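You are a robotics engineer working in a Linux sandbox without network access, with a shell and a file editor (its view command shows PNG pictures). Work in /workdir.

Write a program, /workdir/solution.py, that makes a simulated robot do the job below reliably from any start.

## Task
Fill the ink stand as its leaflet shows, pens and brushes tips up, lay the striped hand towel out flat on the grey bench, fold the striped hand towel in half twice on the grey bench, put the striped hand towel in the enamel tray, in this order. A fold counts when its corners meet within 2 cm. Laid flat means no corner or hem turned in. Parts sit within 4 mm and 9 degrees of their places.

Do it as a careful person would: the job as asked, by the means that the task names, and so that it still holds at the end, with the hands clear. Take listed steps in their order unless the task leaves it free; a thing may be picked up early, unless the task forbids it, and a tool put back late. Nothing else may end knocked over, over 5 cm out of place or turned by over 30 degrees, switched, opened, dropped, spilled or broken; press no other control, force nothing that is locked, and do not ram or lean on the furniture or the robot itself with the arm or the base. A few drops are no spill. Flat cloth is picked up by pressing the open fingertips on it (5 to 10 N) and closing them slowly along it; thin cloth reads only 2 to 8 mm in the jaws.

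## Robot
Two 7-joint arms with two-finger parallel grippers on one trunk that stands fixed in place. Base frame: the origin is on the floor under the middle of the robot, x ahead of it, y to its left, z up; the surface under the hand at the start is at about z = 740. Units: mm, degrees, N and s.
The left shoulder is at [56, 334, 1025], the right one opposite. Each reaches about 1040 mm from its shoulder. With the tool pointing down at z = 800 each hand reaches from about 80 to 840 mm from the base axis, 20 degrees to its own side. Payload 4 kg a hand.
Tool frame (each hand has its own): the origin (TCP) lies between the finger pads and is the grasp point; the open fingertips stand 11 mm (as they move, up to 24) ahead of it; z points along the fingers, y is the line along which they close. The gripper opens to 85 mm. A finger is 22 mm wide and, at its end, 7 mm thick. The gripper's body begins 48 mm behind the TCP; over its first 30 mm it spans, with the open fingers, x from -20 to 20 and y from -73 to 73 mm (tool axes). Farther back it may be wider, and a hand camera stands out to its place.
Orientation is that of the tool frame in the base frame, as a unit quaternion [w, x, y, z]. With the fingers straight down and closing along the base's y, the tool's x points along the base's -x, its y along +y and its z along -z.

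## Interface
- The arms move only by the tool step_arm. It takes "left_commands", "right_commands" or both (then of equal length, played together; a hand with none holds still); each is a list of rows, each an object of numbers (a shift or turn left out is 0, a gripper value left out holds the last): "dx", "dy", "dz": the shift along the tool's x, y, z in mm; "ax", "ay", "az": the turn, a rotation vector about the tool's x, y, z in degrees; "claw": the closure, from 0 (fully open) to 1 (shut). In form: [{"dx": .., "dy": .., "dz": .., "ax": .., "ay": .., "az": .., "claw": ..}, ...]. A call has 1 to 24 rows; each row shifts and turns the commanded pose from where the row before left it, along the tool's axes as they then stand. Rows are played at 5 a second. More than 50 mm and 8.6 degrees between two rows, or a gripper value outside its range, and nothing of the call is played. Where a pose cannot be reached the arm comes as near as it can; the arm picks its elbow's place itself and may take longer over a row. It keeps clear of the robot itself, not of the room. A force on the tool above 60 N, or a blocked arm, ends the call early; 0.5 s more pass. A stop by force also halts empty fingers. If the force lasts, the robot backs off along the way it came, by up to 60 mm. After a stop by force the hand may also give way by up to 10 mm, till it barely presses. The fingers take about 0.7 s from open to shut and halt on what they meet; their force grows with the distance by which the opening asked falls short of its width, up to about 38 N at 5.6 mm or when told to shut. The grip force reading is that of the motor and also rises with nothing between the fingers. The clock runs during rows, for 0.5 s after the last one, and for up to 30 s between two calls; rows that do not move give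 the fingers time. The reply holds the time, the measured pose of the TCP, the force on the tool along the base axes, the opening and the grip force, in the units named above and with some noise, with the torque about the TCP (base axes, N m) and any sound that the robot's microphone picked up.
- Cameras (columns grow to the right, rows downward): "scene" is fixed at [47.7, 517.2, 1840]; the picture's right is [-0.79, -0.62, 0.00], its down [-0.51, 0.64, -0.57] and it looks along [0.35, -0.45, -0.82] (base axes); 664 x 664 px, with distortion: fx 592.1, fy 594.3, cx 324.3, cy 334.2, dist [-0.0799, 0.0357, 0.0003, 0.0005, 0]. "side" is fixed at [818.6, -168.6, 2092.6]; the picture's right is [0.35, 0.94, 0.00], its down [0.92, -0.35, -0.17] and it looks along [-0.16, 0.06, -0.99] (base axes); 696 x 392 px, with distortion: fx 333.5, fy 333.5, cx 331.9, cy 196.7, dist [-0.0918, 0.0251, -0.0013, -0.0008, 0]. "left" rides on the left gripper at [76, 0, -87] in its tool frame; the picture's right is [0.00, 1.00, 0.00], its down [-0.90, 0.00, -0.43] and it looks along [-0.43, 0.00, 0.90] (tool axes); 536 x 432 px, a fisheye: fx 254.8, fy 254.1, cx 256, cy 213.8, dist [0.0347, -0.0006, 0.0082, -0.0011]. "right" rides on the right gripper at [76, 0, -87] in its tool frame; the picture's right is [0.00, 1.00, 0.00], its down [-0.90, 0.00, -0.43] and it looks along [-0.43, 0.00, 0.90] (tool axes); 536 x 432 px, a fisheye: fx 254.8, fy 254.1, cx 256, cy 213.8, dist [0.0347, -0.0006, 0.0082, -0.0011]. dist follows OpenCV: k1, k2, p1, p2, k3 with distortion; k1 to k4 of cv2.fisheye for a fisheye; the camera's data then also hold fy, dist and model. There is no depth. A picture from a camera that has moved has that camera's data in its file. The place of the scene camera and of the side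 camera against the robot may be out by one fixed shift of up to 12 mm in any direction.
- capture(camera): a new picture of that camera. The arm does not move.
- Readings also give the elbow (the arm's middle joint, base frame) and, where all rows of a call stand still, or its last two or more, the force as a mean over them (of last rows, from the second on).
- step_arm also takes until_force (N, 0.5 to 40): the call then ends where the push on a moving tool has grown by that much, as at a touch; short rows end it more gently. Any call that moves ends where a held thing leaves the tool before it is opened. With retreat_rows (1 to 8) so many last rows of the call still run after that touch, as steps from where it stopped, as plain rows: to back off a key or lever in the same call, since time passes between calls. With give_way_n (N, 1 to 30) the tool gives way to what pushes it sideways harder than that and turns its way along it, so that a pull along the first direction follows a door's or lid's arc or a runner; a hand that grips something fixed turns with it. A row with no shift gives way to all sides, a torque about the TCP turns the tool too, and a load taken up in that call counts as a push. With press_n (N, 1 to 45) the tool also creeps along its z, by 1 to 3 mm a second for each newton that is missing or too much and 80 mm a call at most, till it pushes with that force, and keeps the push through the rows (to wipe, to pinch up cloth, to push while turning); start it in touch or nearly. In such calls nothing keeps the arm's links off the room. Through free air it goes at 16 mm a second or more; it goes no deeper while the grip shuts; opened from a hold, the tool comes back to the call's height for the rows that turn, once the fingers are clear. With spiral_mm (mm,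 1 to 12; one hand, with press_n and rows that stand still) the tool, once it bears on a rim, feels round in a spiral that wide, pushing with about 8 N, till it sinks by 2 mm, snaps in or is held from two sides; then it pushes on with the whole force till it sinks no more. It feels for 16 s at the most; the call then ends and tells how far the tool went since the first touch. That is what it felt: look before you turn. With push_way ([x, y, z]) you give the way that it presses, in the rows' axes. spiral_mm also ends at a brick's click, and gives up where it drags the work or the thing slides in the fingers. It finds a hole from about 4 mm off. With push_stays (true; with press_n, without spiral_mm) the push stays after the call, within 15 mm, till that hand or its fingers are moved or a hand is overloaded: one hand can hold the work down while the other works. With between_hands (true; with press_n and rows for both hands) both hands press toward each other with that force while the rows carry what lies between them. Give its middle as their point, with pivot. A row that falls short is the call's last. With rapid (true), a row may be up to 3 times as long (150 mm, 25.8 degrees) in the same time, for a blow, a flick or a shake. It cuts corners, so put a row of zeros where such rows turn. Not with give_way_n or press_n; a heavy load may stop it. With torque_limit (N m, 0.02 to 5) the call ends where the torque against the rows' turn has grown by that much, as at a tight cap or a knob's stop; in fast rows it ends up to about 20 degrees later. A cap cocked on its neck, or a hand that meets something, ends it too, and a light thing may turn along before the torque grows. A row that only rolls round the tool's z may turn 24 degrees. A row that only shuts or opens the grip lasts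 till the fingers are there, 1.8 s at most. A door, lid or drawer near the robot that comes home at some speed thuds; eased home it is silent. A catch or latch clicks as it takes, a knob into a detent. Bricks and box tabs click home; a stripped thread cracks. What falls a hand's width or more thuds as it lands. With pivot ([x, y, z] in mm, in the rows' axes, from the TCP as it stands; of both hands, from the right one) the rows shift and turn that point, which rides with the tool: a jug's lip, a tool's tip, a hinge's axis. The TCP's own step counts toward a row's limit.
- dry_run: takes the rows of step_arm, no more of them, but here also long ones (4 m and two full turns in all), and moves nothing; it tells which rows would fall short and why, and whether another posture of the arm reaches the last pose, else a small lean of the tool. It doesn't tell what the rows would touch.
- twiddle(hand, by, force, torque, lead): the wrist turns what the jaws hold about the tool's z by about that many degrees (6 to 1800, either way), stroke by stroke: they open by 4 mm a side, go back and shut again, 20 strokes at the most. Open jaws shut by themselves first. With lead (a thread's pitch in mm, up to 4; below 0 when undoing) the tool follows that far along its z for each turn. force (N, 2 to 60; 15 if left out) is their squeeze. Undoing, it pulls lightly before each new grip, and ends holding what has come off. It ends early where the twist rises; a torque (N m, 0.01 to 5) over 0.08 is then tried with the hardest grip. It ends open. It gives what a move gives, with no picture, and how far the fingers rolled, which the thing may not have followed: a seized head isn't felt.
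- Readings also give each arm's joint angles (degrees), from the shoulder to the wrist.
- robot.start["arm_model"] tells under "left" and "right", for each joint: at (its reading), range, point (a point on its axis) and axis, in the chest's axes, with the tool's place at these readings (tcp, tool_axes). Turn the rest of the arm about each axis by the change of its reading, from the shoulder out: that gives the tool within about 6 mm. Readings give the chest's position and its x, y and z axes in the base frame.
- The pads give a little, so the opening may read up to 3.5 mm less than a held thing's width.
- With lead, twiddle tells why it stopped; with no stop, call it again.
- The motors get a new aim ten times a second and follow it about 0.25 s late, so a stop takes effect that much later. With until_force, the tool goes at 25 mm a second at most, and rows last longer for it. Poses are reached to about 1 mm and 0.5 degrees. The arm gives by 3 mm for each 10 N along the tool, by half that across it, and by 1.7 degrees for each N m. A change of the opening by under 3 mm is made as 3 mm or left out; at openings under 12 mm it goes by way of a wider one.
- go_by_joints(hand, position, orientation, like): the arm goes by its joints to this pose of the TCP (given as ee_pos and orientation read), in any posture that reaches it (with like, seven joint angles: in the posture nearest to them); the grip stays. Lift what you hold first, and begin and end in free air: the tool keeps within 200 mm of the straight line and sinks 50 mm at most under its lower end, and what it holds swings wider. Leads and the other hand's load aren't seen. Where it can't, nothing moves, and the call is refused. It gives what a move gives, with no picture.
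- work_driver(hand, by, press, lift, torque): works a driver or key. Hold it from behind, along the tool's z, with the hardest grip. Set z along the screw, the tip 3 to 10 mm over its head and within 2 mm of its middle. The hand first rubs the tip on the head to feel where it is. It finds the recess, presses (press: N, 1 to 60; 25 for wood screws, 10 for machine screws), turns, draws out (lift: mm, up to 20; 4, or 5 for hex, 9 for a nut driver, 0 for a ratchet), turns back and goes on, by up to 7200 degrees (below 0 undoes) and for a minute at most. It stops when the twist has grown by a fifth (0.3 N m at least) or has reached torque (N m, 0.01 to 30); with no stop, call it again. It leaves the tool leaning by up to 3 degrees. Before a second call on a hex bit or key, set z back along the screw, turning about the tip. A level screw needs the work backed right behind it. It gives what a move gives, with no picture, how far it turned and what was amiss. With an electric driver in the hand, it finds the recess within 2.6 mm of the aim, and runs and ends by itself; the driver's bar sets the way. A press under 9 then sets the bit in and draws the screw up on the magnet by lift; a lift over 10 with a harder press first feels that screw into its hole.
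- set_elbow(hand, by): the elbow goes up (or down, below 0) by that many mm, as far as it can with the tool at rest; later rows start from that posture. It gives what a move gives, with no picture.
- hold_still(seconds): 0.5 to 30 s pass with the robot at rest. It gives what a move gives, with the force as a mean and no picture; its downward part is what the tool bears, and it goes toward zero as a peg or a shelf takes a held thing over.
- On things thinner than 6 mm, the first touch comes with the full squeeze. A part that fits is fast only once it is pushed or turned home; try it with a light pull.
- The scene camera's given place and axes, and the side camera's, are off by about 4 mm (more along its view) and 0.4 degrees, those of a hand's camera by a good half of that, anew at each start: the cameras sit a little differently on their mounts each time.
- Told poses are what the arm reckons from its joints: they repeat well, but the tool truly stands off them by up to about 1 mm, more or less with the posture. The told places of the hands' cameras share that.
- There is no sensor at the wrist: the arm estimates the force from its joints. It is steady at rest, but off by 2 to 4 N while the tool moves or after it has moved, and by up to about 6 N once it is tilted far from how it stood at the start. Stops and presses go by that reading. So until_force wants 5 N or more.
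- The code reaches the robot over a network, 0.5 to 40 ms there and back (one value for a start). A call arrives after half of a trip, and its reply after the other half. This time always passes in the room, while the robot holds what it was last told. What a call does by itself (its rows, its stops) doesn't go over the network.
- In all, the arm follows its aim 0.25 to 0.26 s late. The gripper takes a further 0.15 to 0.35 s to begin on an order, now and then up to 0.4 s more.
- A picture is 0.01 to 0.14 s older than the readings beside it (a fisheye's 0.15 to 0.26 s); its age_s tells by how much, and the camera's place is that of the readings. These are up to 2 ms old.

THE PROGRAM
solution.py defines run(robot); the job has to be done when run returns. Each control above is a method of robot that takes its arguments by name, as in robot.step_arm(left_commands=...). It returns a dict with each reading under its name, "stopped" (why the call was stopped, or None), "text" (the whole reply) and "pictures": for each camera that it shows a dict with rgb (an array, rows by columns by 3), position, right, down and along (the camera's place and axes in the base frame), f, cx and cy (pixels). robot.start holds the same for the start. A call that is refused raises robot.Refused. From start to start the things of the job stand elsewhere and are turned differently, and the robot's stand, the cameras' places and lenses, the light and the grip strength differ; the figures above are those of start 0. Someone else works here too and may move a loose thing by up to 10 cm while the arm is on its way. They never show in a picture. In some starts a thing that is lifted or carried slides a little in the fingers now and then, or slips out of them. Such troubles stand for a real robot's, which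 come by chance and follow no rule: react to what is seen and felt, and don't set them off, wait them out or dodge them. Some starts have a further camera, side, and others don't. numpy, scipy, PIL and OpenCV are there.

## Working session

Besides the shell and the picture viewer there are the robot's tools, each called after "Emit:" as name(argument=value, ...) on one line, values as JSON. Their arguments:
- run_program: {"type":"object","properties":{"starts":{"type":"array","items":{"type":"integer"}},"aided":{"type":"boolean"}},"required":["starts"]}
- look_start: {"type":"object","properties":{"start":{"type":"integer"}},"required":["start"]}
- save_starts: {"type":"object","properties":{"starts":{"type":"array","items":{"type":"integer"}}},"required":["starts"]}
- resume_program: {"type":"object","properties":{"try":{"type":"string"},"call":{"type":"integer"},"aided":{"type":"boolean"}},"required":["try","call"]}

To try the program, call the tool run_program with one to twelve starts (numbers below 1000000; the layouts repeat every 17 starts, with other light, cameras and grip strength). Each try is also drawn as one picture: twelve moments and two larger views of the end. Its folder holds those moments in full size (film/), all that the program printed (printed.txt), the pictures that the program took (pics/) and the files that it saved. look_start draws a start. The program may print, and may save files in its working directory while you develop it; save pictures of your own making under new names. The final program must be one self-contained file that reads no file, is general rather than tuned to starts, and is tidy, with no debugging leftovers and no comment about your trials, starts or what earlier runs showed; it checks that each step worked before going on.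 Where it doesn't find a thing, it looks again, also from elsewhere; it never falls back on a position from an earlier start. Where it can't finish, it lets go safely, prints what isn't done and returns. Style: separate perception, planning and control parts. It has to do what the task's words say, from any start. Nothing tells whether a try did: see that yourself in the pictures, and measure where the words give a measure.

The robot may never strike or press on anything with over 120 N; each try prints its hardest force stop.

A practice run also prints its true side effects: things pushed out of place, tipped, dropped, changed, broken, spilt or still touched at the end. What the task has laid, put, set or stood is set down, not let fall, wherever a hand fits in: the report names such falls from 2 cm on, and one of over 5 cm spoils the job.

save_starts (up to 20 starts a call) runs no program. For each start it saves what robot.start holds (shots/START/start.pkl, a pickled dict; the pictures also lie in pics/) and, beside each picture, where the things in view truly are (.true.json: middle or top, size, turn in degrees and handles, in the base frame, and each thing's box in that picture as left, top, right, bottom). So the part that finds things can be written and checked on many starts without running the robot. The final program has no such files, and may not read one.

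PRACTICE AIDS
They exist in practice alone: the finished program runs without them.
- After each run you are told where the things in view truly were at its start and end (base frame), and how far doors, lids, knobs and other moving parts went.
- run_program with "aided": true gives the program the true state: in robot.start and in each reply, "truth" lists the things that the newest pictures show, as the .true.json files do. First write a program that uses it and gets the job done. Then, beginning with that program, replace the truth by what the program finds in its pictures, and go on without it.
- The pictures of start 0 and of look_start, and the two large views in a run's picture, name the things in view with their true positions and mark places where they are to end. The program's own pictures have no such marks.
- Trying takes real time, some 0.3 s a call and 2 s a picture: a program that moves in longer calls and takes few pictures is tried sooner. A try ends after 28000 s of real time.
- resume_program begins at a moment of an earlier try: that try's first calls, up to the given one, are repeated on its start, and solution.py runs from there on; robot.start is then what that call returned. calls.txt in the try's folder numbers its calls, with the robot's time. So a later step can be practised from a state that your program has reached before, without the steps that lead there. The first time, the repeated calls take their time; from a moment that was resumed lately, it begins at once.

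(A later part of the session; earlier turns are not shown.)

Emit:
run_program(starts=[11,28,45,12,29,46,15,32], aided=true)

```text
start 11: the program ran to its end; ended at 333 s after 166 calls; force stops 0; side effects: none; picture: runs/024_start11/film.png
truly, at the start (base frame, mm): ink stand middle [573.0, -140.0, 753.0], turned -103.0 degrees; black ink bottle middle [708.0, 122.0, 767.0], turned 176.0 degrees; red ink bottle middle [535.0, 140.0, 776.0], turned -122.0 degrees; blue ink bottle middle [587.0, 68.0, 767.0], turned 63.0 degrees; rinsing pot middle [325.0, 352.0, 766.0], turned -106.0 degrees; green dip pen middle [350.0, 214.0, 764.0], turned 0.0 degrees; orange dip pen middle [264.0, 214.0, 764.0], turned 0.0 degrees; purple ink brush middle [393.0, 214.0, 764.0], turned 0.0 degrees; yellow ink brush middle [307.0, 214.0, 764.0], turned 0.0 degrees; striped hand towel middle [353.0, -84.0, 760.0], its own corners [[292.0, -169.0, 742.0], [297.0, -38.0, 741.0], [370.0, -78.0, 821.0], [424.0, -144.0, 741.0]], 26% lying open; grey bench top [586.0, -116.0, 740.0], turned -90.0 degrees; towel tray top [357.0, -412.0, 744.0], turned -80.0 degrees; pen board middle [396.0, 214.0, 749.0], turned -90.0 degrees; enamel tray middle [357.0, -412.0, 752.0], turned -80.0 degrees; ink stand leaflet middle [799.0, -137.0, 873.0], turned -101.0 degrees
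truly, at the end (base frame, mm): ink stand middle [573.0, -140.0, 753.0], turned -103.0 degrees; black ink bottle middle [708.0, 122.0, 767.0], turned 176.0 degrees; red ink bottle middle [535.0, 140.0, 776.0], turned -122.0 degrees; blue ink bottle middle [587.0, 68.0, 767.0], turned 63.0 degrees; rinsing pot middle [325.0, 352.0, 766.0], turned -106.0 degrees; green dip pen middle [350.0, 214.0, 764.0], turned 0.0 degrees; orange dip pen middle [264.0, 214.0, 764.0], turned 0.0 degrees; purple ink brush middle [393.0, 214.0, 764.0], turned 0.0 degrees; yellow ink brush middle [307.0, 214.0, 764.0], turned 0.0 degrees; striped hand towel middle [410.0, -131.0, 750.0], its own corners [[374.0, -260.0, 744.0], [450.0, 61.0, 747.0], [292.0, -70.0, 741.0], [361.0, -286.0, 743.0]], 40% lying open; grey bench top [586.0, -116.0, 740.0], turned -90.0 degrees; towel tray top [357.0, -412.0, 744.0], turned -80.0 degrees; enamel tray middle [357.0, -412.0, 752.0], turned -80.0 degrees; pen board middle [396.0, 214.0, 749.0], turned -90.0 degrees; ink stand leaflet middle [799.0, -137.0, 873.0], turned -101.0 degrees

start 28: the program ran to its end; ended at 331 s after 157 calls; force stops 0; side effects: studio towel is still touched; picture: runs/024_start28/film.png
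truly, at the start (base frame, mm): ink stand middle [573.0, -140.0, 753.0], turned -103.0 degrees; black ink bottle middle [708.0, 122.0, 767.0], turned 176.0 degrees; red ink bottle middle [535.0, 140.0, 776.0], turned -122.0 degrees; blue ink bottle middle [587.0, 68.0, 767.0], turned 63.0 degrees; rinsing pot middle [325.0, 352.0, 766.0], turned -106.0 degrees; green dip pen middle [350.0, 214.0, 764.0], turned 0.0 degrees; orange dip pen middle [264.0, 214.0, 764.0], turned 0.0 degrees; purple ink brush middle [393.0, 214.0, 764.0], turned 0.0 degrees; yellow ink brush middle [307.0, 214.0, 764.0], turned 0.0 degrees; striped hand towel middle [353.0, -84.0, 760.0], its own corners [[292.0, -169.0, 742.0], [297.0, -38.0, 741.0], [370.0, -78.0, 821.0], [424.0, -144.0, 741.0]], 26% lying open; grey bench top [586.0, -116.0, 740.0], turned -90.0 degrees; towel tray top [357.0, -412.0, 744.0], turned -80.0 degrees; ink stand leaflet middle [799.0, -137.0, 873.0], turned -101.0 degrees; pen board middle [396.0, 214.0, 749.0], turned -90.0 degrees
truly, at the end (base frame, mm): ink stand middle [573.0, -140.0, 753.0], turned -103.0 degrees; black ink bottle middle [708.0, 122.0, 767.0], turned 176.0 degrees; red ink bottle middle [535.0, 140.0, 776.0], turned -122.0 degrees; blue ink bottle middle [587.0, 68.0, 767.0], turned 63.0 degrees; rinsing pot middle [325.0, 352.0, 766.0], turned -106.0 degrees; green dip pen middle [350.0, 214.0, 764.0], turned 0.0 degrees; orange dip pen middle [264.0, 214.0, 764.0], turned 0.0 degrees; purple ink brush middle [393.0, 214.0, 764.0], turned 0.0 degrees; yellow ink brush middle [307.0, 214.0, 764.0], turned 0.0 degrees; striped hand towel middle [387.0, -100.0, 745.0], its own corners [[252.0, -258.0, 748.0], [316.0, 70.0,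 741.0], [452.0, 66.0, 748.0], [432.0, -284.0, 766.0]], 80% lying open; grey bench top [586.0, -116.0, 740.0], turned -90.0 degrees; towel tray top [357.0, -412.0, 744.0], turned -80.0 degrees; pen board middle [396.0, 214.0, 749.0], turned -90.0 degrees; enamel tray middle [357.0, -412.0, 752.0], turned -80.0 degrees; ink stand leaflet middle [799.0, -137.0, 873.0], turned -101.0 degrees; scenery board middle [746.0, 224.0, 566.0], turned -90.0 degrees

start 45: the program ran to its end; ended at 333 s after 159 calls; force stops 0; side effects: studio towel is still touched; picture: runs/024_start45/film.png
truly, at the start (base frame, mm): ink stand middle [573.0, -140.0, 753.0], turned -103.0 degrees; black ink bottle middle [708.0, 122.0, 767.0], turned 176.0 degrees; red ink bottle middle [535.0, 140.0, 776.0], turned -122.0 degrees; blue ink bottle middle [587.0, 68.0, 767.0], turned 63.0 degrees; rinsing pot middle [325.0, 352.0, 766.0], turned -106.0 degrees; green dip pen middle [350.0, 214.0, 764.0], turned 0.0 degrees; orange dip pen middle [264.0, 214.0, 764.0], turned 0.0 degrees; purple ink brush middle [393.0, 214.0, 764.0], turned 0.0 degrees; yellow ink brush middle [307.0, 214.0, 764.0], turned 0.0 degrees; striped hand towel middle [353.0, -84.0, 760.0], its own corners [[292.0, -169.0, 742.0], [297.0, -38.0, 741.0], [370.0, -78.0, 821.0], [424.0, -144.0, 741.0]], 26% lying open; grey bench top [586.0, -116.0, 740.0], turned -90.0 degrees; towel tray top [357.0, -412.0, 744.0], turned -80.0 degrees; pen board middle [396.0, 214.0, 749.0], turned -90.0 degrees; ink stand leaflet middle [799.0, -137.0, 873.0], turned -101.0 degrees
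truly, at the end (base frame, mm): ink stand middle [573.0, -140.0, 753.0], turned -103.0 degrees; black ink bottle middle [708.0, 122.0, 767.0], turned 176.0 degrees; red ink bottle middle [535.0, 140.0, 776.0], turned -122.0 degrees; blue ink bottle middle [587.0, 68.0, 767.0], turned 63.0 degrees; rinsing pot middle [325.0, 352.0, 766.0], turned -106.0 degrees; green dip pen middle [350.0, 214.0, 764.0], turned 0.0 degrees; orange dip pen middle [264.0, 214.0, 764.0], turned 0.0 degrees; purple ink brush middle [393.0, 214.0, 764.0], turned 0.0 degrees; yellow ink brush middle [307.0, 214.0, 764.0], turned 0.0 degrees; striped hand towel middle [269.0, -144.0, 748.0], its own corners [[292.0, -326.0, 741.0], [358.0, -34.0, 758.0], [256.0, 42.0, 741.0], [316.0, -230.0, 741.0]], 43% lying open; grey bench top [586.0, -116.0, 740.0], turned -90.0 degrees; towel tray top [357.0, -412.0, 744.0], turned -80.0 degrees; enamel tray middle [357.0, -412.0, 752.0], turned -80.0 degrees; pen board middle [396.0, 214.0, 749.0], turned -90.0 degrees

start 12: the program ran to its end; ended at 330 s after 160 calls; force stops 0; side effects: studio towel is still touched; picture: runs/024_start12/film.png
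truly, at the start (base frame, mm): ink stand middle [623.0, -165.0, 753.0], turned -69.0 degrees; black ink bottle middle [591.0, 140.0, 776.0], turned 116.0 degrees; red ink bottle middle [540.0, 236.0, 776.0], turned -74.0 degrees; blue ink bottle middle [592.0, -7.0, 767.0], turned -11.0 degrees; rinsing pot middle [654.0, 29.0, 766.0], turned 82.0 degrees; green dip pen middle [400.0, 164.0, 764.0], turned 0.0 degrees; orange dip pen middle [314.0, 164.0, 764.0], turned 0.0 degrees; purple ink brush middle [443.0, 164.0, 764.0], turned 0.0 degrees; yellow ink brush middle [357.0, 164.0, 764.0], turned 0.0 degrees; striped hand towel middle [462.0, -104.0, 760.0], its own corners [[391.0, -171.0, 741.0], [400.0, -34.0, 741.0], [478.0, -16.0, 762.0], [503.0, -235.0, 742.0]], 33% lying open; grey bench top [636.0, -166.0, 740.0], turned -90.0 degrees; towel tray top [419.0, -461.0, 744.0], turned -103.0 degrees; pen board middle [446.0, 164.0, 749.0], turned -90.0 degrees; enamel tray middle [419.0, -461.0, 752.0], turned -103.0 degrees; ink stand leaflet middle [844.0, -142.0, 873.0], turned -94.0 degrees
truly, at the end (base frame, mm): ink stand middle [623.0, -165.0, 753.0], turned -69.0 degrees; black ink bottle middle [591.0, 140.0, 776.0], turned 116.0 degrees; red ink bottle middle [540.0, 236.0, 776.0], turned -74.0 degrees; blue ink bottle middle [592.0, -7.0, 767.0], turned -11.0 degrees; rinsing pot middle [654.0, 29.0, 766.0], turned 82.0 degrees; green dip pen middle [400.0, 164.0, 764.0], turned 0.0 degrees; orange dip pen middle [314.0, 164.0, 764.0], turned 0.0 degrees; purple ink brush middle [443.0, 164.0, 764.0], turned 0.0 degrees; yellow ink brush middle [357.0, 164.0, 764.0], turned 0.0 degrees; striped hand towel middle [414.0, -163.0, 747.0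], its own corners [[455.0, 6.0, 744.0], [478.0, -320.0, 775.0], [315.0, -340.0, 741.0], [291.0, 4.0, 741.0]], 74% lying open; grey bench top [636.0, -166.0, 740.0], turned -90.0 degrees; towel tray top [419.0, -461.0, 744.0], turned -103.0 degrees; pen board middle [446.0, 164.0, 749.0], turned -90.0 degrees; enamel tray middle [419.0, -461.0, 752.0], turned -103.0 degrees; ink stand leaflet middle [844.0, -142.0, 873.0], turned -94.0 degrees; scenery board middle [796.0, 174.0, 566.0], turned -90.0 degrees

start 29: the program ran to its end; ended at 332 s after 158 calls; force stops 0; side effects: studio towel is still touched; picture: runs/024_start29/film.png
truly, at the start (base frame, mm): ink stand middle [623.0, -165.0, 753.0], turned -69.0 degrees; black ink bottle middle [591.0, 140.0, 776.0], turned 116.0 degrees; red ink bottle middle [540.0, 236.0, 776.0], turned -74.0 degrees; blue ink bottle middle [592.0, -7.0, 767.0], turned -11.0 degrees; rinsing pot middle [654.0, 29.0, 766.0], turned 82.0 degrees; green dip pen middle [400.0, 164.0, 764.0], turned 0.0 degrees; orange dip pen middle [314.0, 164.0, 764.0], turned 0.0 degrees; purple ink brush middle [443.0, 164.0, 764.0], turned 0.0 degrees; yellow ink brush middle [357.0, 164.0, 764.0], turned 0.0 degrees; striped hand towel middle [462.0, -104.0, 760.0], its own corners [[391.0, -171.0, 741.0], [400.0, -34.0, 741.0], [478.0, -16.0, 762.0], [504.0, -235.0, 742.0]], 33% lying open; grey bench top [636.0, -166.0, 740.0], turned -90.0 degrees; towel tray top [420.0, -460.0, 744.0], turned -103.0 degrees; pen board middle [446.0, 164.0, 749.0], turned -90.0 degrees
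truly, at the end (base frame, mm): ink stand middle [623.0, -165.0, 753.0], turned -69.0 degrees; black ink bottle middle [591.0, 140.0, 776.0], turned 116.0 degrees; red ink bottle middle [540.0, 236.0, 776.0], turned -74.0 degrees; blue ink bottle middle [592.0, -7.0, 767.0], turned -11.0 degrees; rinsing pot middle [654.0, 29.0, 766.0], turned 82.0 degrees; green dip pen middle [396.0, 99.0, 758.0], turned 8.0 degrees; orange dip pen middle [314.0, 164.0, 764.0], turned 0.0 degrees; purple ink brush middle [443.0, 164.0, 764.0], turned 0.0 degrees; yellow ink brush middle [357.0, 164.0, 764.0], turned 0.0 degrees; striped hand towel middle [315.0, -151.0, 747.0], its own corners [[290.0, -370.0, 779.0], [347.0, -67.0, 741.0], [301.0, 59.0, 741.0], [469.0, -219.0, 741.0]], 58% lying open; grey bench top [636.0, -166.0, 740.0], turned -90.0 degrees; towel tray top [420.0, -461.0, 744.0], turned -103.0 degrees; enamel tray middle [420.0, -461.0, 752.0], turned -103.0 degrees; pen board middle [446.0, 164.0, 749.0], turned -90.0 degrees

start 46: the program ran to its end; ended at 331 s after 165 calls; force stops 0; side effects: studio towel is still touched; picture: runs/024_start46/film.png
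truly, at the start (base frame, mm): ink stand middle [623.0, -165.0, 753.0], turned -69.0 degrees; black ink bottle middle [591.0, 140.0, 776.0], turned 116.0 degrees; red ink bottle middle [540.0, 236.0, 776.0], turned -74.0 degrees; blue ink bottle middle [592.0, -7.0, 767.0], turned -11.0 degrees; rinsing pot middle [654.0, 29.0, 766.0], turned 82.0 degrees; green dip pen middle [400.0, 164.0, 764.0], turned 0.0 degrees; orange dip pen middle [314.0, 164.0, 764.0], turned 0.0 degrees; purple ink brush middle [443.0, 164.0, 764.0], turned 0.0 degrees; yellow ink brush middle [357.0, 164.0, 764.0], turned 0.0 degrees; striped hand towel middle [462.0, -104.0, 760.0], its own corners [[391.0, -171.0, 741.0], [400.0, -34.0, 741.0], [478.0, -16.0, 762.0], [503.0, -235.0, 742.0]], 33% lying open; grey bench top [636.0, -166.0, 740.0], turned -90.0 degrees; towel tray top [419.0, -461.0, 744.0], turned -103.0 degrees; pen board middle [446.0, 164.0, 749.0], turned -90.0 degrees; ink stand leaflet middle [844.0, -142.0, 873.0], turned -94.0 degrees; enamel tray middle [419.0, -461.0, 752.0], turned -103.0 degrees
truly, at the end (base frame, mm): ink stand middle [623.0, -165.0, 753.0], turned -69.0 degrees; black ink bottle middle [591.0, 140.0, 776.0], turned 116.0 degrees; red ink bottle middle [540.0, 236.0, 776.0], turned -74.0 degrees; blue ink bottle middle [592.0, -7.0, 767.0], turned -11.0 degrees; rinsing pot middle [654.0, 29.0, 766.0], turned 82.0 degrees; green dip pen middle [400.0, 164.0, 764.0], turned 0.0 degrees; orange dip pen middle [314.0, 164.0, 764.0], turned 0.0 degrees; purple ink brush middle [443.0, 164.0, 764.0], turned 0.0 degrees; yellow ink brush middle [357.0, 164.0, 764.0], turned 0.0 degrees; striped hand towel middle [396.0, -251.0, 761.0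], its own corners [[500.0, -311.0, 741.0], [411.0, -182.0, 745.0], [409.0, -100.0, 741.0], [399.0, -411.0, 799.0]], 33% lying open; grey bench top [636.0, -166.0, 740.0], turned -90.0 degrees; towel tray top [419.0, -461.0, 744.0], turned -103.0 degrees; enamel tray middle [419.0, -461.0, 752.0], turned -103.0 degrees; pen board middle [446.0, 164.0, 749.0], turned -90.0 degrees; ink stand leaflet middle [844.0, -142.0, 873.0], turned -94.0 degrees

start 15: the program ran to its end; ended at 330 s after 165 calls; force stops 0; side effects: none; picture: runs/024_start15/film.png
truly, at the start (base frame, mm): ink stand middle [677.0, -92.0, 753.0], turned -103.0 degrees; black ink bottle middle [648.0, 216.0, 776.0], turned -166.0 degrees; red ink bottle middle [654.0, 301.0, 776.0], turned 132.0 degrees; blue ink bottle middle [670.0, 128.0, 767.0], turned 129.0 degrees; rinsing pot middle [595.0, 82.0, 766.0], turned 118.0 degrees; green dip pen middle [452.0, 270.0, 764.0], turned -1.0 degrees; orange dip pen middle [366.0, 270.0, 764.0], turned -1.0 degrees; purple ink brush middle [495.0, 269.0, 764.0], turned -1.0 degrees; yellow ink brush middle [409.0, 270.0, 764.0], turned -1.0 degrees; striped hand towel middle [549.0, -81.0, 761.0], its own corners [[499.0, -171.0, 743.0], [492.0, -28.0, 741.0], [521.0, -72.0, 787.0], [620.0, -167.0, 778.0]], 26% lying open; grey bench top [686.0, -66.0, 740.0], turned -90.0 degrees; towel tray top [484.0, -349.0, 744.0], turned -89.0 degrees; pen board middle [498.0, 269.0, 749.0], turned -91.0 degrees; enamel tray middle [484.0, -349.0, 752.0], turned -89.0 degrees
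truly, at the end (base frame, mm): ink stand middle [677.0, -92.0, 753.0], turned -103.0 degrees; black ink bottle middle [648.0, 216.0, 776.0], turned -166.0 degrees; red ink bottle middle [654.0, 301.0, 776.0], turned 132.0 degrees; blue ink bottle middle [670.0, 128.0, 767.0], turned 129.0 degrees; rinsing pot middle [595.0, 82.0, 766.0], turned 118.0 degrees; green dip pen middle [452.0, 270.0, 764.0], turned -1.0 degrees; orange dip pen middle [366.0, 270.0, 764.0], turned -1.0 degrees; purple ink brush middle [495.0, 269.0, 764.0], turned -1.0 degrees; yellow ink brush middle [409.0, 270.0, 764.0], turned -1.0 degrees; striped hand towel middle [426.0, -41.0, 743.0], its own corners [[406.0, -221.0, 741.0], [394.0, 136.0, 741.0], [362.0, 133.0, 741.0], [371.0, -218.0, 743.0]], 52% lying open; grey bench top [686.0, -66.0, 740.0], turned -90.0 degrees; towel tray top [484.0, -349.0, 744.0], turned -89.0 degrees; pen board middle [498.0, 269.0, 749.0], turned -91.0 degrees; enamel tray middle [484.0, -349.0, 752.0], turned -89.0 degrees

start 32: the program ran to its end; ended at 242 s after 112 calls; force stops 0; side effects: none; picture: runs/024_start32/film.png
truly, at the start (base frame, mm): ink stand middle [677.0, -92.0, 753.0], turned -103.0 degrees; black ink bottle middle [648.0, 216.0, 776.0], turned -166.0 degrees; red ink bottle middle [654.0, 301.0, 776.0], turned 132.0 degrees; blue ink bottle middle [670.0, 128.0, 767.0], turned 129.0 degrees; rinsing pot middle [595.0, 82.0, 766.0], turned 118.0 degrees; green dip pen middle [452.0, 270.0, 764.0], turned -1.0 degrees; orange dip pen middle [366.0, 270.0, 764.0], turned -1.0 degrees; purple ink brush middle [495.0, 269.0, 764.0], turned -1.0 degrees; yellow ink brush middle [409.0, 270.0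, 764.0], turned -1.0 degrees; striped hand towel middle [549.0, -81.0, 761.0], its own corners [[499.0, -171.0, 743.0], [492.0, -28.0, 741.0], [521.0, -72.0, 787.0], [620.0, -167.0, 778.0]], 26% lying open; grey bench top [686.0, -66.0, 740.0], turned -90.0 degrees; towel tray top [484.0, -349.0, 744.0], turned -89.0 degrees; pen board middle [498.0, 269.0, 749.0], turned -91.0 degrees; enamel tray middle [484.0, -349.0, 752.0], turned -89.0 degrees
truly, at the end (base frame, mm): ink stand middle [677.0, -92.0, 753.0], turned -103.0 degrees; black ink bottle middle [648.0, 216.0, 776.0], turned -166.0 degrees; red ink bottle middle [654.0, 301.0, 776.0], turned 132.0 degrees; blue ink bottle middle [670.0, 128.0, 767.0], turned 129.0 degrees; rinsing pot middle [595.0, 82.0, 766.0], turned 118.0 degrees; green dip pen middle [452.0, 270.0, 764.0], turned -1.0 degrees; orange dip pen middle [366.0, 270.0, 764.0], turned -1.0 degrees; purple ink brush middle [495.0, 269.0, 764.0], turned -1.0 degrees; yellow ink brush middle [409.0, 270.0, 764.0], turned -1.0 degrees; striped hand towel middle [486.0, -343.0, 751.0], its own corners [[381.0, -377.0, 745.0], [421.0, -399.0, 746.0], [377.0, -373.0, 745.0], [401.0, -389.0, 746.0]], 26% lying open; grey bench top [686.0, -66.0, 740.0], turned -90.0 degrees; towel tray top [462.0, -350.0, 744.0], turned -89.0 degrees; enamel tray middle [462.0, -350.0, 752.0], turned -89.0 degrees; yellow t-shirt middle [866.0, -559.0, 772.0], its own corners (two of the hem, then the upper outer ends) [[861.0, -480.0, 741.0], [869.0, -552.0, 741.0], [767.0, -608.0, 741.0], [942.0, -504.0, 741.0]], the middle of its top edge [843.0, -643.0, 745.0], 20% lying open; pen board middle [498.0, 269.0, 749.0], turned -91.0 degrees
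```

```bash
cd /workdir; for s in 32 15 11 28; do echo == $s; grep '^\*' runs/024_start$s/log.txt | grep -v strain | cut -c3-190; done
```

```text
== 32
place [442.  -37.5 740. ] 2.0 298.0
#16 t26 inspect right area 0.25 S0.97 h0 f40 c0:4 C0.47 h7 f24 FALSE C0.46 h20 f46 FALSE | open 0.26 top 58 z [ 3  1 47 38]
#21 t39 took {'right': (2.5, (40.0, 1.0))} r->c0:21 | open 0.25 top 51 z [11  1 43 37]
#22 t44 raised | open 0.14 top 488 z [455 209 269 257]
#23 t52 shaken | open 0.13 top 488 z [455 214 251 258]
#30 t63 inspect left area 0.37 C0.98 h5 f78 c1:2 S0.60 h5 f30 c3:3 | open 0.37 top 81 z [59  1 18  1]
#37 t85 took {'left': (2.5, (78.0, 1.0))} l->c1:19 | open 0.35 top 81 z [59  1 17  2]
#40 t92 stretched 325.1 | open 0.08 top 301 z [286 274  78  62]
#42 t97 shaken | open 0.22 top 299 z [286 274  85  72]
#45 t102 trail left area 0.34 True [145, 150, 152] | open 0.63 top 110 z [95 80  1  1]
#47 t103 trail right area 0.33 True [156, 150, 146] | open 0.63 top 110 z [95 80  1  1]
#50 t108 released | open 0.8 top 6 z [-52 -64   1   1]
#56 t117 slid | open 1.0 top 6 z [1 1 1 1]
#63 t127 inspect right area 1.00 C1.00 h0 f78 c2:4 S0.96 h0 f78 c3:4 S0.94 h0 f78 c0:2 C0.88 h0 f78 c1:5 | open 1.0 top 6 z [1 1 1 1]
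FLAT
#69 t144 took {'left': (2.5, None), 'right': (2.5, None)} l->c1:111 r->c3:111 | open 0.88 top 25 z [1 1 1 1]
#70 t148 fold hangs meet [ 16  13 352 352 360 344] | open 0.17 top 149 z [26 25 21 23]
#71 t151 fold laid True 43.0 meet [  5   6 356 357 362 351] | open 0.5 top 24 z [2 3 1 1]
#77 t162 fold seen area 0.50 -87.7 358.1 131.3 95.7 meet [  5   7 354 357 361 350] | open 0.52 top 5 z [2 3 1 1]
#84 t183 took {'right': (4.8, None)} r->c1:159 | open 0.43 top 36 z [2 3 1 1]
#85 t187 fold hangs meet [15 52 20 47 57  8] | open 0.07 top 199 z [33 38  1 31]
#86 t190 fold laid True 50.0 meet [18 54  9 45 63  9] | open 0.26 top 40 z [1 1 1 1]
#91 t197 fold seen area 0.27 -88.8 206.4 135.2 86.3 meet [18 54  9 45 63  9] | open 0.27 top 37 z [1 1 1 1]
#97 t209 took {'right': (10.9, None)} r->c0:139 | open 0.25 top 47 z [1 1 1 1]
#98 t214 fold hangs meet [26 45 42 28 13 17] | open 0.08 top 240 z [44 78 39 65]
#99 t219 fold laid True 36.0 meet [25 44 37 32  7 12] | open 0.24 top 45 z [5 5 5 6]
#104 t226 fold seen area 0.55 0.9 253.4 201.1 98.1 meet [25 43 35 33  8 10] | open 0.25 top 42 z [5 5 5 6]
#109 t238 took {'right': (3.1, None)} r->c1:166 | open 0.26 top 43 z [6 8 6 7]
#110 t239 fold hangs meet [23 51 45 28  5 22] | open 0.26 top 37 z [5 6 5 6]
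#110 t239 fold laid False 36.0 meet [23 51 45 28  5 22] | open 0.26 top 37 z [5 6 5 6]
DONE
== 15
place [441.  -38.6 740. ] 2.0 300.0
#16 t25 inspect right area 0.25 S0.99 h3 f36 c0:4 C0.47 h17 f52 FALSE C0.46 h8 f26 FALSE | open 0.26 top 58 z [ 3  1 47 38]
#22 t40 took {'right': (2.5, (36.0, 1.0))} r->c0:20 | open 0.24 top 52 z [14  1 43 38]
#23 t44 raised | open 0.13 top 484 z [454 192 259 250]
#23 t44 shaken | open 0.13 top 484 z [454 192 259 250]
#30 t56 inspect left area 0.32 S0.49 h2 f18 c3:3 | open 0.33 top 77 z [58  1  2  5]
#36 t72 took {'left': (2.5, None)} l->c1:32 | open 0.3 top 77 z [58  1  5  5]
#39 t78 stretched 330.4 | open 0.16 top 301 z [284 274 114  70]
#41 t82 shaken | open 0.21 top 301 z [285 265 119  69]
#44 t87 trail left area 0.30 False [127, 128, 119] | open 0.53 top 111 z [95 66  1  3]
#54 t103 inspect left area 0.83 C0.93 h3 f78 c2:6 S0.91 h0 f78 c3:3 C0.76 h18 f54 FALSE S0.56 h15 f78 c0:6 | open 0.8 top 50 z [37  2  1  3]
#59 t116 took {'left': (2.5, (78.0, 1.0))} l->c2:16 | open 0.76 top 50 z [37  2  1  3]
#62 t122 stretched 424.3 | open 0.23 top 300 z [286 151 274 127]
#64 t127 shaken | open 0.15 top 300 z [287 112 275  94]
#73 t141 inspect left area 0.44 S0.91 h0 f78 c3:4 C0.64 h0 f18 c1:5 | open 0.43 top 51 z [38  2  1  3]
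#79 t152 took {'left': (2.5, (18.0, 1.0))} l->c1:13 | open 0.43 top 51 z [38 12  1  3]
#82 t158 stretched 320.1 | open 0.14 top 305 z [286 287 121 166]
#84 t163 shaken | open 0.18 top 300 z [286 286 115 157]
#87 t168 trail left area 0.20 False [117, 83, 55] | open 0.24 top 110 z [96 95  1  3]
#101 t192 inspect right area 0.35 S0.96 h11 f78 c3:3 S0.66 h3 f34 c0:6 S0.50 h8 f40 FALSE | open 0.35 top 37 z [16  3  5  4]
#107 t209 took {'right': (2.5, (78.0, 1.0))} r->c3:22 | open 0.34 top 35 z [16  3  5  2]
#108 t213 raised | open 0.18 top 484 z [278 106 177 448]
#108 t213 shaken | open 0.18 top 484 z [278 106 177 448]
#115 t224 inspect left area 0.41 C1.00 h0 f78 c2:6 C0.83 h16 f60 FALSE S0.62 h0 f32 c0:5 | open 0.43 top 81 z [ 4  1  1 47]
#122 t246 took {'left': (2.5, (78.0, 1.0))} l->c2:19 | open 0.4 top 81 z [ 4  1  1 47]
#125 t251 stretched 331.7 | open 0.09 top 301 z [ 78  82 276 276]
#127 t256 shaken | open 0.25 top 299 z [ 83 104 275 275]
#130 t261 trail left area 0.30 True [145, 144, 143] | open 0.57 top 110 z [ 6  8 81 82]
#132 t262 trail right area 0.30 True [130, 132, 135] | open 0.57 top 110 z [ 6  8 81 82]
#135 t267 released | open 0.76 top 13 z [  7   8 -62 -62]
#141 t276 slid | open 1.0 top 13 z [6 8 1 4]
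#148 t286 inspect right area 1.02 C0.98 h5 f78 c1:8 S0.97 h5 f78 c0:4 S0.97 h0 f78 c3:2 C0.86 h3 f78 c2:6 | open 1.0 top 13 z [6 8 1 4]
FLAT
#155 t308 took {'left': (2.8, None), 'right': (2.5, None)} l->c1:111 r->c0:111 | open 0.88 top 28 z [7 7 1 4]
#156 t311 fold hangs meet [ 23  20 354 350 356 348] | open 0.14 top 149 z [23 27 23 26]
#157 t314 fold laid True 43.0 meet [ 35  33 356 352 356 354] | open 0.51 top 25 z [1 1 1 3]
#163 t326 fold seen area 0.50 -88.5 365.7 133.1 93.5 meet [ 35  32 357 351 356 354] | open 0.52 top 21 z [1 1 1 3]
LIMIT
== 11
place [ 344.  -103.6  740. ] 0.0 194.0
#16 t27 inspect right area 0.27 S0.82 h3 f30 c0:4 C0.63 h13 f36 FALSE | open 0.26 top 81 z [ 2  1 81  1]
#21 t40 took {'right': (1.5, (30.0, 1.0))} r->c0:11 | open 0.25 top 75 z [21  1 75  2]
#22 t44 raised | open 0.15 top 474 z [474 147 112 249]
#22 t44 shaken | open 0.15 top 474 z [474 147 112 249]
#29 t57 inspect left area 0.50 C1.00 h0 f78 c2:2 C0.95 h0 f78 c1:2 | open 0.51 top 73 z [73  1  1  5]
#35 t76 took {'left': (2.5, (78.0, 1.0))} l->c1:21 | open 0.5 top 73 z [73  1  1  6]
#38 t83 stretched 336.1 | open 0.11 top 300 z [296 283  79  49]
#40 t87 shaken | open 0.29 top 298 z [295 272  99  58]
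#43 t92 trail left area 0.42 True [165, 172, 177] | open 0.75 top 109 z [105  87   1   1]
#45 t94 trail right area 0.37 False [198, 167, 107] | open 0.75 top 108 z [105  87   1   1]
#55 t110 inspect left area 0.88 S0.95 h7 f78 c3:4 C0.93 h0 f78 c2:2 S0.82 h20 f78 c0:8 C0.69 h13 f68 FALSE | open 0.87 top 46 z [46  3  6  6]
#61 t123 took {'left': (4.4, (68.0, -1.0))} l->c1:7 | open 0.81 top 46 z [46 17  6  6]
#64 t129 stretched 335.7 | open 0.11 top 300 z [295 288 132  53]
#66 t133 shaken | open 0.32 top 299 z [296 288 159  70]
#69 t138 trail left area 0.30 False [100, 115, 130] | open 0.56 top 109 z [106  97  15   1]
#79 t156 inspect left area 0.89 S0.92 h5 f78 c3:4 S0.82 h26 f78 c0:8 C0.75 h0 f74 c2:4 C0.66 h11 f38 FALSE | open 0.86 top 47 z [47  2  3  6]
#84 t167 took {'left': (2.9, (38.0, -1.0))} l->c1:25 | open 0.81 top 47 z [47  5  2  6]
#87 t173 stretched 342.9 | open 0.08 top 303 z [297 287  93  51]
#89 t177 shaken | open 0.3 top 296 z [296 283 116  56]
#92 t182 trail left area 0.37 True [139, 149, 158] | open 0.67 top 113 z [106  90   1   1]
#94 t183 trail right area 0.34 False [184, 170, 111] | open 0.67 top 113 z [106  90   1   1]
#108 t209 inspect right area 0.81 S0.94 h16 f78 FALSE S0.93 h2 f78 c3:8 C0.80 h0 f78 c2:6 C0.47 h16 f24 FALSE | open 0.78 top 19 z [12  2  5  6]
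#116 t232 took {'left': (1.1, (78.0, 1.0)), 'right': (2.1, (78.0, 1.0))} l->c2:3 r->c3:11 | open 0.7 top 32 z [10  2 10 25]
#119 t238 stretched 360.2 | open 0.17 top 300 z [ 96   7   1 296]
#133 t265 inspect right area 0.46 C0.99 h5 f40 c1:1 C0.93 h12 f78 FALSE S0.62 h5 f78 c0:5 | open 0.45 top 31 z [ 9  5  5 15]
#141 t283 took {'left': (1.5, (40.0, -1.0)), 'right': (12.0, (78.0, 1.0))} l->c1:13 r->c0:24 | open 0.42 top 34 z [10 23  5 21]
#144 t291 stretched 349.4 | open 0.23 top 305 z [263 298 168 188]
#146 t295 shaken | open 0.24 top 302 z [261 296 119 184]
#149 t300 trail left area 0.18 False [16, 25, 42] | open 0.24 top 111 z [ 72 106   1   5]
#164 t327 inspect right area 0.41 C0.85 h3 f78 c2:4 S0.58 h0 f68 c3:6 C0.57 h0 f20 c1:3 S0.51 h15 f70 FALSE | open 0.4 top 40 z [4 7 1 3]
LIMIT
== 28
place [ 350.  -101.3  740. ] 0.0 200.0
#18 t30 inspect right area 0.26 S0.83 h0 f24 c0:3 C0.63 h5 f44 FALSE | open 0.26 top 81 z [ 2  1 81  1]
#23 t42 took {'right': (2.3, (24.0, 1.0))} r->c0:15 | open 0.26 top 75 z [20  1 75  1]
#24 t47 raised | open 0.11 top 481 z [466 175  89 271]
#25 t51 shaken | open 0.16 top 481 z [466 177 113 285]
#34 t69 inspect left area 0.33 C0.70 h0 f24 c2:2 | open 0.35 top 75 z [68  1  1  9]
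#40 t85 took {'left': (2.0, (24.0, -1.0))} l->c2:39 | open 0.35 top 75 z [68  1  8 10]
#43 t93 stretched 404.7 | open 0.12 top 300 z [293 174 229 111]
#45 t97 shaken | open 0.25 top 294 z [292 149 231 112]
#54 t111 inspect left area 0.56 C0.99 h0 f48 c2:2 S0.90 h5 f78 c3:6 C0.42 h31 f48 FALSE | open 0.55 top 45 z [44  1  1  8]
#60 t130 took {'left': (2.3, (48.0, 1.0))} l->c2:21 | open 0.52 top 45 z [44  1  2  8]
#63 t136 stretched 418.9 | open 0.19 top 300 z [293 189 275 122]
#65 t140 shaken | open 0.21 top 299 z [293 158 275  96]
#74 t154 inspect left area 0.54 S0.87 h7 f78 c3:7 C0.54 h0 f34 c2:2 | open 0.53 top 46 z [44  1  2  9]
#80 t167 took {'left': (2.3, (34.0, 1.0))} l->c2:12 | open 0.52 top 46 z [44  1 12  9]
#83 t174 stretched 426.7 | open 0.17 top 301 z [293 192 284 131]
#85 t178 shaken | open 0.3 top 300 z [293 155 284 135]
#98 t199 inspect right area 0.46 S0.89 h13 f78 c3:3 S0.40 h3 f28 FALSE | open 0.45 top 34 z [13  1  1  9]
#104 t217 took {'right': (2.3, (78.0, 1.0))} r->c3:25 | open 0.43 top 29 z [9 1 1 1]
#105 t222 raised | open 0.15 top 482 z [278 307 170 444]
#106 t226 shaken | open 0.19 top 482 z [283 286 182 444]
#113 t238 inspect left area 0.37 C0.99 h0 f72 c2:3 S0.48 h21 f72 c0:12 | open 0.4 top 78 z [ 1  1  1 44]
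#120 t259 took {'left': (2.3, (72.0, 1.0))} l->c2:23 | open 0.37 top 78 z [ 1  1  2 44]
#123 t265 stretched 324.8 | open 0.09 top 300 z [ 80  81 276 275]
#125 t270 shaken | open 0.16 top 299 z [ 82  81 277 274]
#128 t275 trail left area 0.32 True [143, 144, 142] | open 0.61 top 109 z [ 4 14 84 87]
#130 t276 trail right area 0.36 False [135, 140, 107] | open 0.61 top 109 z [ 4 14 84 87]
#140 t293 inspect left area 0.85 S0.86 h5 f78 c0:6 C0.79 h0 f78 c1:1 C0.78 h13 f78 FALSE | open 0.81 top 50 z [ 7  1  3 25]
#146 t308 took {'left': (7.6, (78.0, -1.0))} l->c2:20 | open 0.77 top 50 z [ 6  1 28 25]
#149 t314 stretched 326.5 | open 0.11 top 302 z [ 83 133 302 277]
#151 t318 shaken | open 0.33 top 302 z [114 158 300 276]
#154 t323 trail left area 0.24 False [100, 105, 111] | open 0.45 top 112 z [  1  16 111  88]
LIMIT
```

```bash
cd /workdir; for s in 45 12 29 46; do echo == $s; grep '^\*' runs/024_start$s/log.txt | grep -v strain | cut -c3-170; done
```

```text
== 45
place [ 349. -100.  740.] 0.0 202.0
#18 t30 inspect right area 0.25 S0.83 h0 f24 c0:4 C0.62 h3 f42 c3:25 | open 0.26 top 81 z [ 2  1 81  1]
#24 t44 took {'right': (2.3, (24.0, 1.0))} r->c0:26 | open 0.25 top 71 z [12  1 71  1]
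#25 t48 raised | open 0.13 top 490 z [449 207 146 277]
#25 t48 shaken | open 0.13 top 490 z [449 207 146 277]
#34 t63 inspect left area 0.46 C0.82 h8 f78 FALSE | open 0.46 top 79 z [53  2  3  1]
#41 t86 took {'left': (2.3, (78.0, -1.0))} l->c2:31 | open 0.44 top 79 z [53  1  2  1]
#44 t92 stretched 383.8 | open 0.15 top 304 z [281 193 231 120]
#46 t96 shaken | open 0.3 top 301 z [281 153 240 116]
#55 t110 inspect left area 0.56 C0.54 h0 f40 c2:1 C0.45 h0 f54 c1:23 | open 0.55 top 53 z [31  1  3 17]
#60 t122 took {'left': (2.3, (40.0, 1.0))} l->c2:4 | open 0.54 top 53 z [31  1  7 17]
#63 t129 stretched 425.8 | open 0.17 top 303 z [282 190 282 129]
#65 t133 shaken | open 0.2 top 301 z [281 152 281 103]
#74 t147 inspect left area 0.53 C0.50 h3 f78 c1:22 | open 0.53 top 53 z [32  1  3 17]
#80 t164 took {'left': (4.2, None)} l->c2:19 | open 0.52 top 53 z [32  1 21 17]
#83 t170 stretched 425.6 | open 0.15 top 304 z [282 185 294 143]
#85 t174 shaken | open 0.19 top 301 z [282 158 293 111]
#98 t196 inspect right area 0.43 S0.81 h0 f36 FALSE C0.66 h5 f78 c1:4 S0.51 h16 f42 c0:10 | open 0.43 top 38 z [17  1 16 17]
#104 t208 took {'right': (2.3, (36.0, -1.0))} r->c0:50 | open 0.42 top 29 z [ 9  1 10 17]
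#105 t212 raised | open 0.11 top 480 z [429 171 125 344]
#105 t212 shaken | open 0.11 top 480 z [429 171 125 344]
#112 t225 inspect left area 0.23 C0.67 h16 f76 FALSE | open 0.27 top 73 z [32  1 38  1]
#118 t246 took {'left': (2.3, None)} l->c1:30 | open 0.25 top 73 z [26  7 30  1]
#121 t254 stretched 332.5 | open 0.19 top 323 z [323 281 119 152]
#123 t258 shaken | open 0.31 top 301 z [206 279 103 153]
#126 t263 trail left area 0.22 False [103, 104, 101] | open 0.43 top 111 z [24 83  9  1]
#136 t280 inspect left area 0.72 C0.42 h8 f78 c1:16 C0.42 h5 f78 c2:2 C0.42 h8 f46 FALSE C0.40 h36 f54 FALSE | open 0.71 top 45 z [ 1 10 11  1]
#141 t293 took {'left': (1.9, None)} l->c2:17 | open 0.68 top 45 z [ 1  9 25  1]
#144 t300 stretched 392.0 | open 0.19 top 305 z [202 135 300 209]
#146 t304 shaken | open 0.21 top 297 z [221 116 297 162]
#155 t318 inspect left area 0.43 C0.75 h0 f78 c2:2 S0.45 h13 f44 c3:19 | open 0.44 top 45 z [ 1 18  7  1]
LIMIT
== 12
place [ 383.  -149.7  740. ] 0.0 242.0
#16 t25 inspect right area 0.34 S0.92 h5 f78 c3:6 S0.90 h10 f52 c0:18 | open 0.33 top 57 z [ 1  1 22  2]
#21 t41 took {'right': (2.4, (78.0, -1.0))} r->c3:18 | open 0.32 top 57 z [ 1  1 23  1]
#22 t45 raised | open 0.17 top 487 z [263 110 173 448]
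#22 t45 shaken | open 0.17 top 487 z [263 110 173 448]
#29 t57 inspect left area 0.50 C0.97 h5 f78 c1:0 | open 0.51 top 78 z [14  1  1 44]
#35 t77 took {'left': (2.4, (78.0, 1.0))} l->c1:21 | open 0.49 top 78 z [15  1  1 44]
#38 t84 stretched 410.6 | open 0.29 top 301 z [264 279 188 269]
#40 t89 shaken | open 0.22 top 301 z [184 275 110 267]
#49 t102 inspect left area 0.55 C0.98 h3 f78 c2:1 S0.96 h8 f78 c0:6 S0.55 h59 f68 FALSE C0.47 h0 f78 FALSE | open 0.53 top 51 z [  3 -43   4  19]
#54 t116 took {'left': (2.4, (78.0, -1.0))} l->c2:19 | open 0.51 top 51 z [  3 -31   1  19]
#57 t122 stretched 336.7 | open 0.13 top 301 z [ 93  83 271 268]
#59 t126 shaken | open 0.26 top 298 z [ 80  95 268 267]
#62 t132 trail left area 0.25 False [117, 119, 118] | open 0.52 top 109 z [ 3  5 78 77]
#72 t147 inspect left area 0.86 C0.99 h5 f78 c1:2 S0.95 h5 f78 c0:8 C0.65 h16 f78 FALSE | open 0.81 top 50 z [ 3  5  4 19]
#77 t165 took {'left': (2.4, (78.0, -1.0))} l->c1:19 | open 0.77 top 50 z [ 2  1  4 20]
#80 t171 stretched 416.1 | open 0.25 top 300 z [139 269 189 271]
#82 t176 shaken | open 0.24 top 298 z [116 267 136 267]
#95 t198 inspect right area 0.34 C0.74 h8 f46 FALSE S0.69 h15 f78 c3:17 | open 0.32 top 37 z [4 1 1 1]
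#101 t210 took {'right': (3.6, (46.0, 1.0))} r->c1:11 | open 0.3 top 38 z [3 9 1 1]
#103 t217 raised | open 0.14 top 486 z [182 460 292 128]
#103 t217 shaken | open 0.14 top 486 z [182 460 292 128]
#112 t234 inspect left area 0.32 S0.93 h7 f52 c3:2 S0.50 h25 f48 FALSE | open 0.32 top 81 z [ 1 61  1  7]
#118 t251 took {'left': (2.8, (52.0, -1.0))} l->c3:15 | open 0.29 top 81 z [ 1 61  1  1]
#121 t258 stretched 387.0 | open 0.19 top 304 z [162 285 146 271]
#123 t263 shaken | open 0.2 top 305 z [141 284 117 272]
#132 t278 inspect left area 0.42 S0.98 h3 f72 c0:1 C0.93 h5 f78 c2:5 S0.74 h3 f46 c3:4 S0.54 h15 f16 FALSE | open 0.4 top 51 z [ 3 35  4  4]
#137 t289 took {'left': (2.0, (72.0, 1.0))} l->c0:18 | open 0.39 top 51 z [ 1 35  4  4]
#140 t295 stretched 318.7 | open 0.08 top 300 z [267 284  97  80]
#142 t300 shaken | open 0.2 top 301 z [276 284 102  85]
#145 t306 trail left area 0.28 True [128, 128, 128] | open 0.53 top 110 z [75 94  1  5]
#147 t307 trail right area 0.13 False [125, 126, -321] | open 0.53 top 110 z [75 94  1  5]
#157 t323 inspect left area 0.78 S0.82 h5 f78 c3:2 S0.67 h12 f78 FALSE | open 0.74 top 51 z [ 3 35  1  1]
LIMIT
== 29
place [ 391.  -142.9  740. ] 0.0 250.0
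#16 t27 inspect right area 0.33 S0.94 h0 f74 c3:2 S0.84 h2 f50 c0:15 | open 0.33 top 57 z [ 1  1 22  2]
#21 t39 took {'right': (2.6, (74.0, -1.0))} r->c3:23 | open 0.32 top 57 z [ 1  1 23  1]
#22 t43 raised | open 0.17 top 483 z [260 109 175 443]
#23 t47 shaken | open 0.16 top 484 z [267  99 170 443]
#30 t59 inspect left area 0.45 C0.99 h0 f78 c1:1 C0.42 h8 f78 FALSE | open 0.47 top 78 z [ 8  1  1 43]
#36 t78 took {'left': (2.6, (78.0, 1.0))} l->c1:21 | open 0.44 top 78 z [ 6  1  1 43]
#39 t85 stretched 405.7 | open 0.3 top 300 z [276 278 176 269]
#41 t89 shaken | open 0.21 top 299 z [172 275 112 268]
#50 t103 inspect left area 0.52 C0.96 h0 f78 c2:3 S0.94 h0 f78 c0:3 S0.46 h46 f78 FALSE | open 0.51 top 50 z [ 5  1  2 19]
#55 t115 took {'left': (2.6, (78.0, -1.0))} l->c2:19 | open 0.49 top 50 z [ 5  1  1 19]
#58 t121 stretched 331.0 | open 0.16 top 301 z [110  83 271 268]
#60 t126 shaken | open 0.22 top 299 z [ 91  96 270 268]
#63 t131 trail left area 0.25 False [117, 117, 117] | open 0.53 top 109 z [ 4  1 79 78]
#73 t147 inspect left area 0.62 C0.96 h0 f78 c1:1 S0.94 h0 f78 c0:3 S0.57 h13 f38 FALSE | open 0.81 top 51 z [ 4  1  3 21]
#78 t161 took {'left': (2.6, (78.0, -1.0))} l->c1:20 | open 0.76 top 51 z [ 3  1  3 22]
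#81 t168 stretched 403.8 | open 0.23 top 301 z [141 270 182 271]
#83 t172 shaken | open 0.23 top 299 z [105 268 129 268]
#96 t194 inspect right area 0.40 S0.98 h0 f42 c0:2 S0.42 h3 f70 FALSE | open 0.4 top 45 z [5 1 1 1]
#101 t206 took {'right': (1.6, (42.0, -1.0))} r->c0:14 | open 0.37 top 43 z [13  1  1  1]
#102 t210 raised | open 0.14 top 485 z [459 180 106 254]
#103 t214 shaken | open 0.13 top 485 z [460 175  87 249]
#112 t230 inspect left area 0.47 C0.93 h0 f78 c2:2 C0.60 h3 f16 c1:2 | open 0.47 top 82 z [63  1  1  3]
#118 t249 took {'left': (2.6, (16.0, -1.0))} l->c1:9 | open 0.46 top 82 z [63  6  1  3]
#121 t256 stretched 332.2 | open 0.08 top 300 z [289 284  60  52]
#123 t261 shaken | open 0.35 top 299 z [288 284  75  61]
#126 t266 trail left area 0.00 False [-329, -329, -329] | open 0.75 top 109 z [97 93  4  1]
#136 t282 inspect left area 0.52 S0.95 h5 f78 FALSE C0.83 h2 f78 c2:15 S0.53 h3 f18 FALSE S0.50 h28 f78 FALSE S0.45 h15 f6 c0:11 | open 0.85 top 50 z [39 16  1  1]
#142 t301 took {'left': (2.6, (78.0, -1.0))} l->c2:15 | open 0.79 top 50 z [39 17  1  1]
#145 t307 stretched 427.1 | open 0.17 top 302 z [288 169 259 111]
#147 t312 shaken | open 0.2 top 300 z [287 149 263  99]
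#156 t326 inspect left area 0.60 S0.86 h0 f78 c3:3 C0.45 h0 f78 c2:3 | open 0.58 top 51 z [39  1  1  1]
LIMIT
== 46
place [ 389. -143.  740.] 0.0 248.0
#16 t25 inspect right area 0.33 S0.92 h0 f74 c3:2 S0.89 h5 f50 c0:15 | open 0.33 top 57 z [ 1  1 22  2]
#21 t41 took {'right': (2.4, (74.0, -1.0))} r->c3:22 | open 0.32 top 57 z [ 1  1 23  1]
#22 t46 raised | open 0.15 top 483 z [260 112 187 443]
#22 t46 shaken | open 0.15 top 483 z [260 112 187 443]
#29 t58 inspect left area 0.40 C0.99 h0 f78 c1:4 C0.72 h0 f36 c2:5 C0.42 h25 f42 FALSE | open 0.42 top 78 z [ 1  1  1 44]
#35 t70 took {'left': (3.2, (36.0, -1.0))} l->c2:20 | open 0.41 top 78 z [ 1  1  3 43]
#38 t77 stretched 317.7 | open 0.09 top 299 z [ 79  75 277 267]
#40 t81 shaken | open 0.28 top 298 z [ 79  67 276 267]
#43 t86 trail left area 0.33 True [146, 165, 157] | open 0.62 top 108 z [10  1 85 77]
#45 t88 trail right area 0.36 True [144, 148, 125] | open 0.62 top 108 z [10  1 85 77]
#48 t92 released | open 0.73 top 9 z [  9   1 -62 -94]
#54 t104 slid | open 1.0 top 9 z [8 1 9 0]
#61 t114 inspect right area 1.00 S0.95 h0 f78 c0:2 C0.90 h8 f78 c2:4 S0.62 h0 f78 c3:1 | open 1.0 top 9 z [8 1 9 0]
#67 t132 took {'right': (2.4, (78.0, -1.0))} r->c0:20 | open 0.97 top 26 z [1 1 8 1]
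#68 t137 raised | open 0.12 top 484 z [451 192  90 263]
#68 t137 shaken | open 0.12 top 484 z [451 192  90 263]
#75 t149 inspect left area 0.47 C0.91 h10 f78 FALSE C0.53 h15 f78 FALSE | open 0.5 top 79 z [44  4  1  1]
#81 t164 took {'left': (3.5, (78.0, 1.0))} l->c2:15 | open 0.45 top 79 z [44  2  1  1]
#84 t171 stretched 367.2 | open 0.21 top 313 z [268 200 252 119]
#86 t176 shaken | open 0.25 top 313 z [268 171 251 113]
#95 t190 inspect left area 0.53 S0.89 h0 f78 c3:6 | open 0.52 top 49 z [19  1  7  1]
#100 t203 took {'left': (0.0, None)} l->c2:22 | open 0.54 top 49 z [19  2  3  1]
#108 t211 inspect left area 0.54 S0.90 h8 f78 c3:6 C0.63 h0 f24 c2:4 | open 0.54 top 49 z [19  2  3  1]
#113 t221 took {'left': (2.4, (24.0, -1.0))} l->c2:8 | open 0.53 top 49 z [19  2 10  1]
#116 t228 stretched 425.6 | open 0.2 top 300 z [272 185 279 153]
#118 t232 shaken | open 0.19 top 299 z [269 154 278 117]
#131 t254 inspect right area 0.41 S0.93 h5 f50 c3:2 S0.58 h0 f76 c0:8 S0.53 h6 f62 FALSE | open 0.41 top 34 z [ 1  2 18  1]
#136 t269 took {'right': (0.0, (50.0, -1.0))} r->c3:47 | open 0.42 top 32 z [ 4  2 17  1]
#145 t282 inspect right area 0.42 S0.96 h0 f42 c3:2 S0.83 h5 f78 c0:10 S0.68 h3 f72 FALSE | open 0.41 top 32 z [ 1  2 17  1]
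#151 t300 took {'right': (2.4, (42.0, -1.0))} r->c3:11 | open 0.4 top 32 z [ 1  1 17 10]
#152 t305 raised | open 0.14 top 483 z [289 293 173 457]
#152 t305 shaken | open 0.14 top 483 z [289 293 173 457]
#159 t317 inspect left area 0.33 S0.88 h5 f46 c0:6 C0.80 h13 f50 c2:6 | open 0.35 top 78 z [ 1  2  1 59]
#165 t331 took {'left': (2.7, (50.0, -1.0))} l->c2:18 | open 0.33 top 78 z [ 1  5  1 59]
LIMIT
```

```bash
cd /workdir; cat mont.py; R=runs/024_start; python3 mont.py v/a.png 4 0.75 ${R}11/i043.jpg ${R}11/i045.jpg ${R}11/i055.jpg ${R}11/i069.jpg ${R}12/i062.jpg ${R}12/i072.jpg ${R}29/i126.jpg ${R}29/i136.jpg ${R}15/i044.jpg ${R}15/i054.jpg ${R}12/i147.jpg ${R}46/i061.jpg
```

```text
import sys
from PIL import Image
# mont.py out cols scale files...
out,cols,sc=sys.argv[1],int(sys.argv[2]),float(sys.argv[3])
ims=[Image.open(f).convert('RGB') for f in sys.argv[4:]]
ims=[im.resize((int(im.width*sc),int(im.height*sc)),Image.LANCZOS) for im in ims]
w=max(i.width for i in ims);h=max(i.height for i in ims)
W=Image.new('RGB',(w*cols,h*((len(ims)+cols-1)//cols)))
for i,im in enumerate(ims): W.paste(im,(w*(i%cols),h*(i//cols)))
W.save(out)
```

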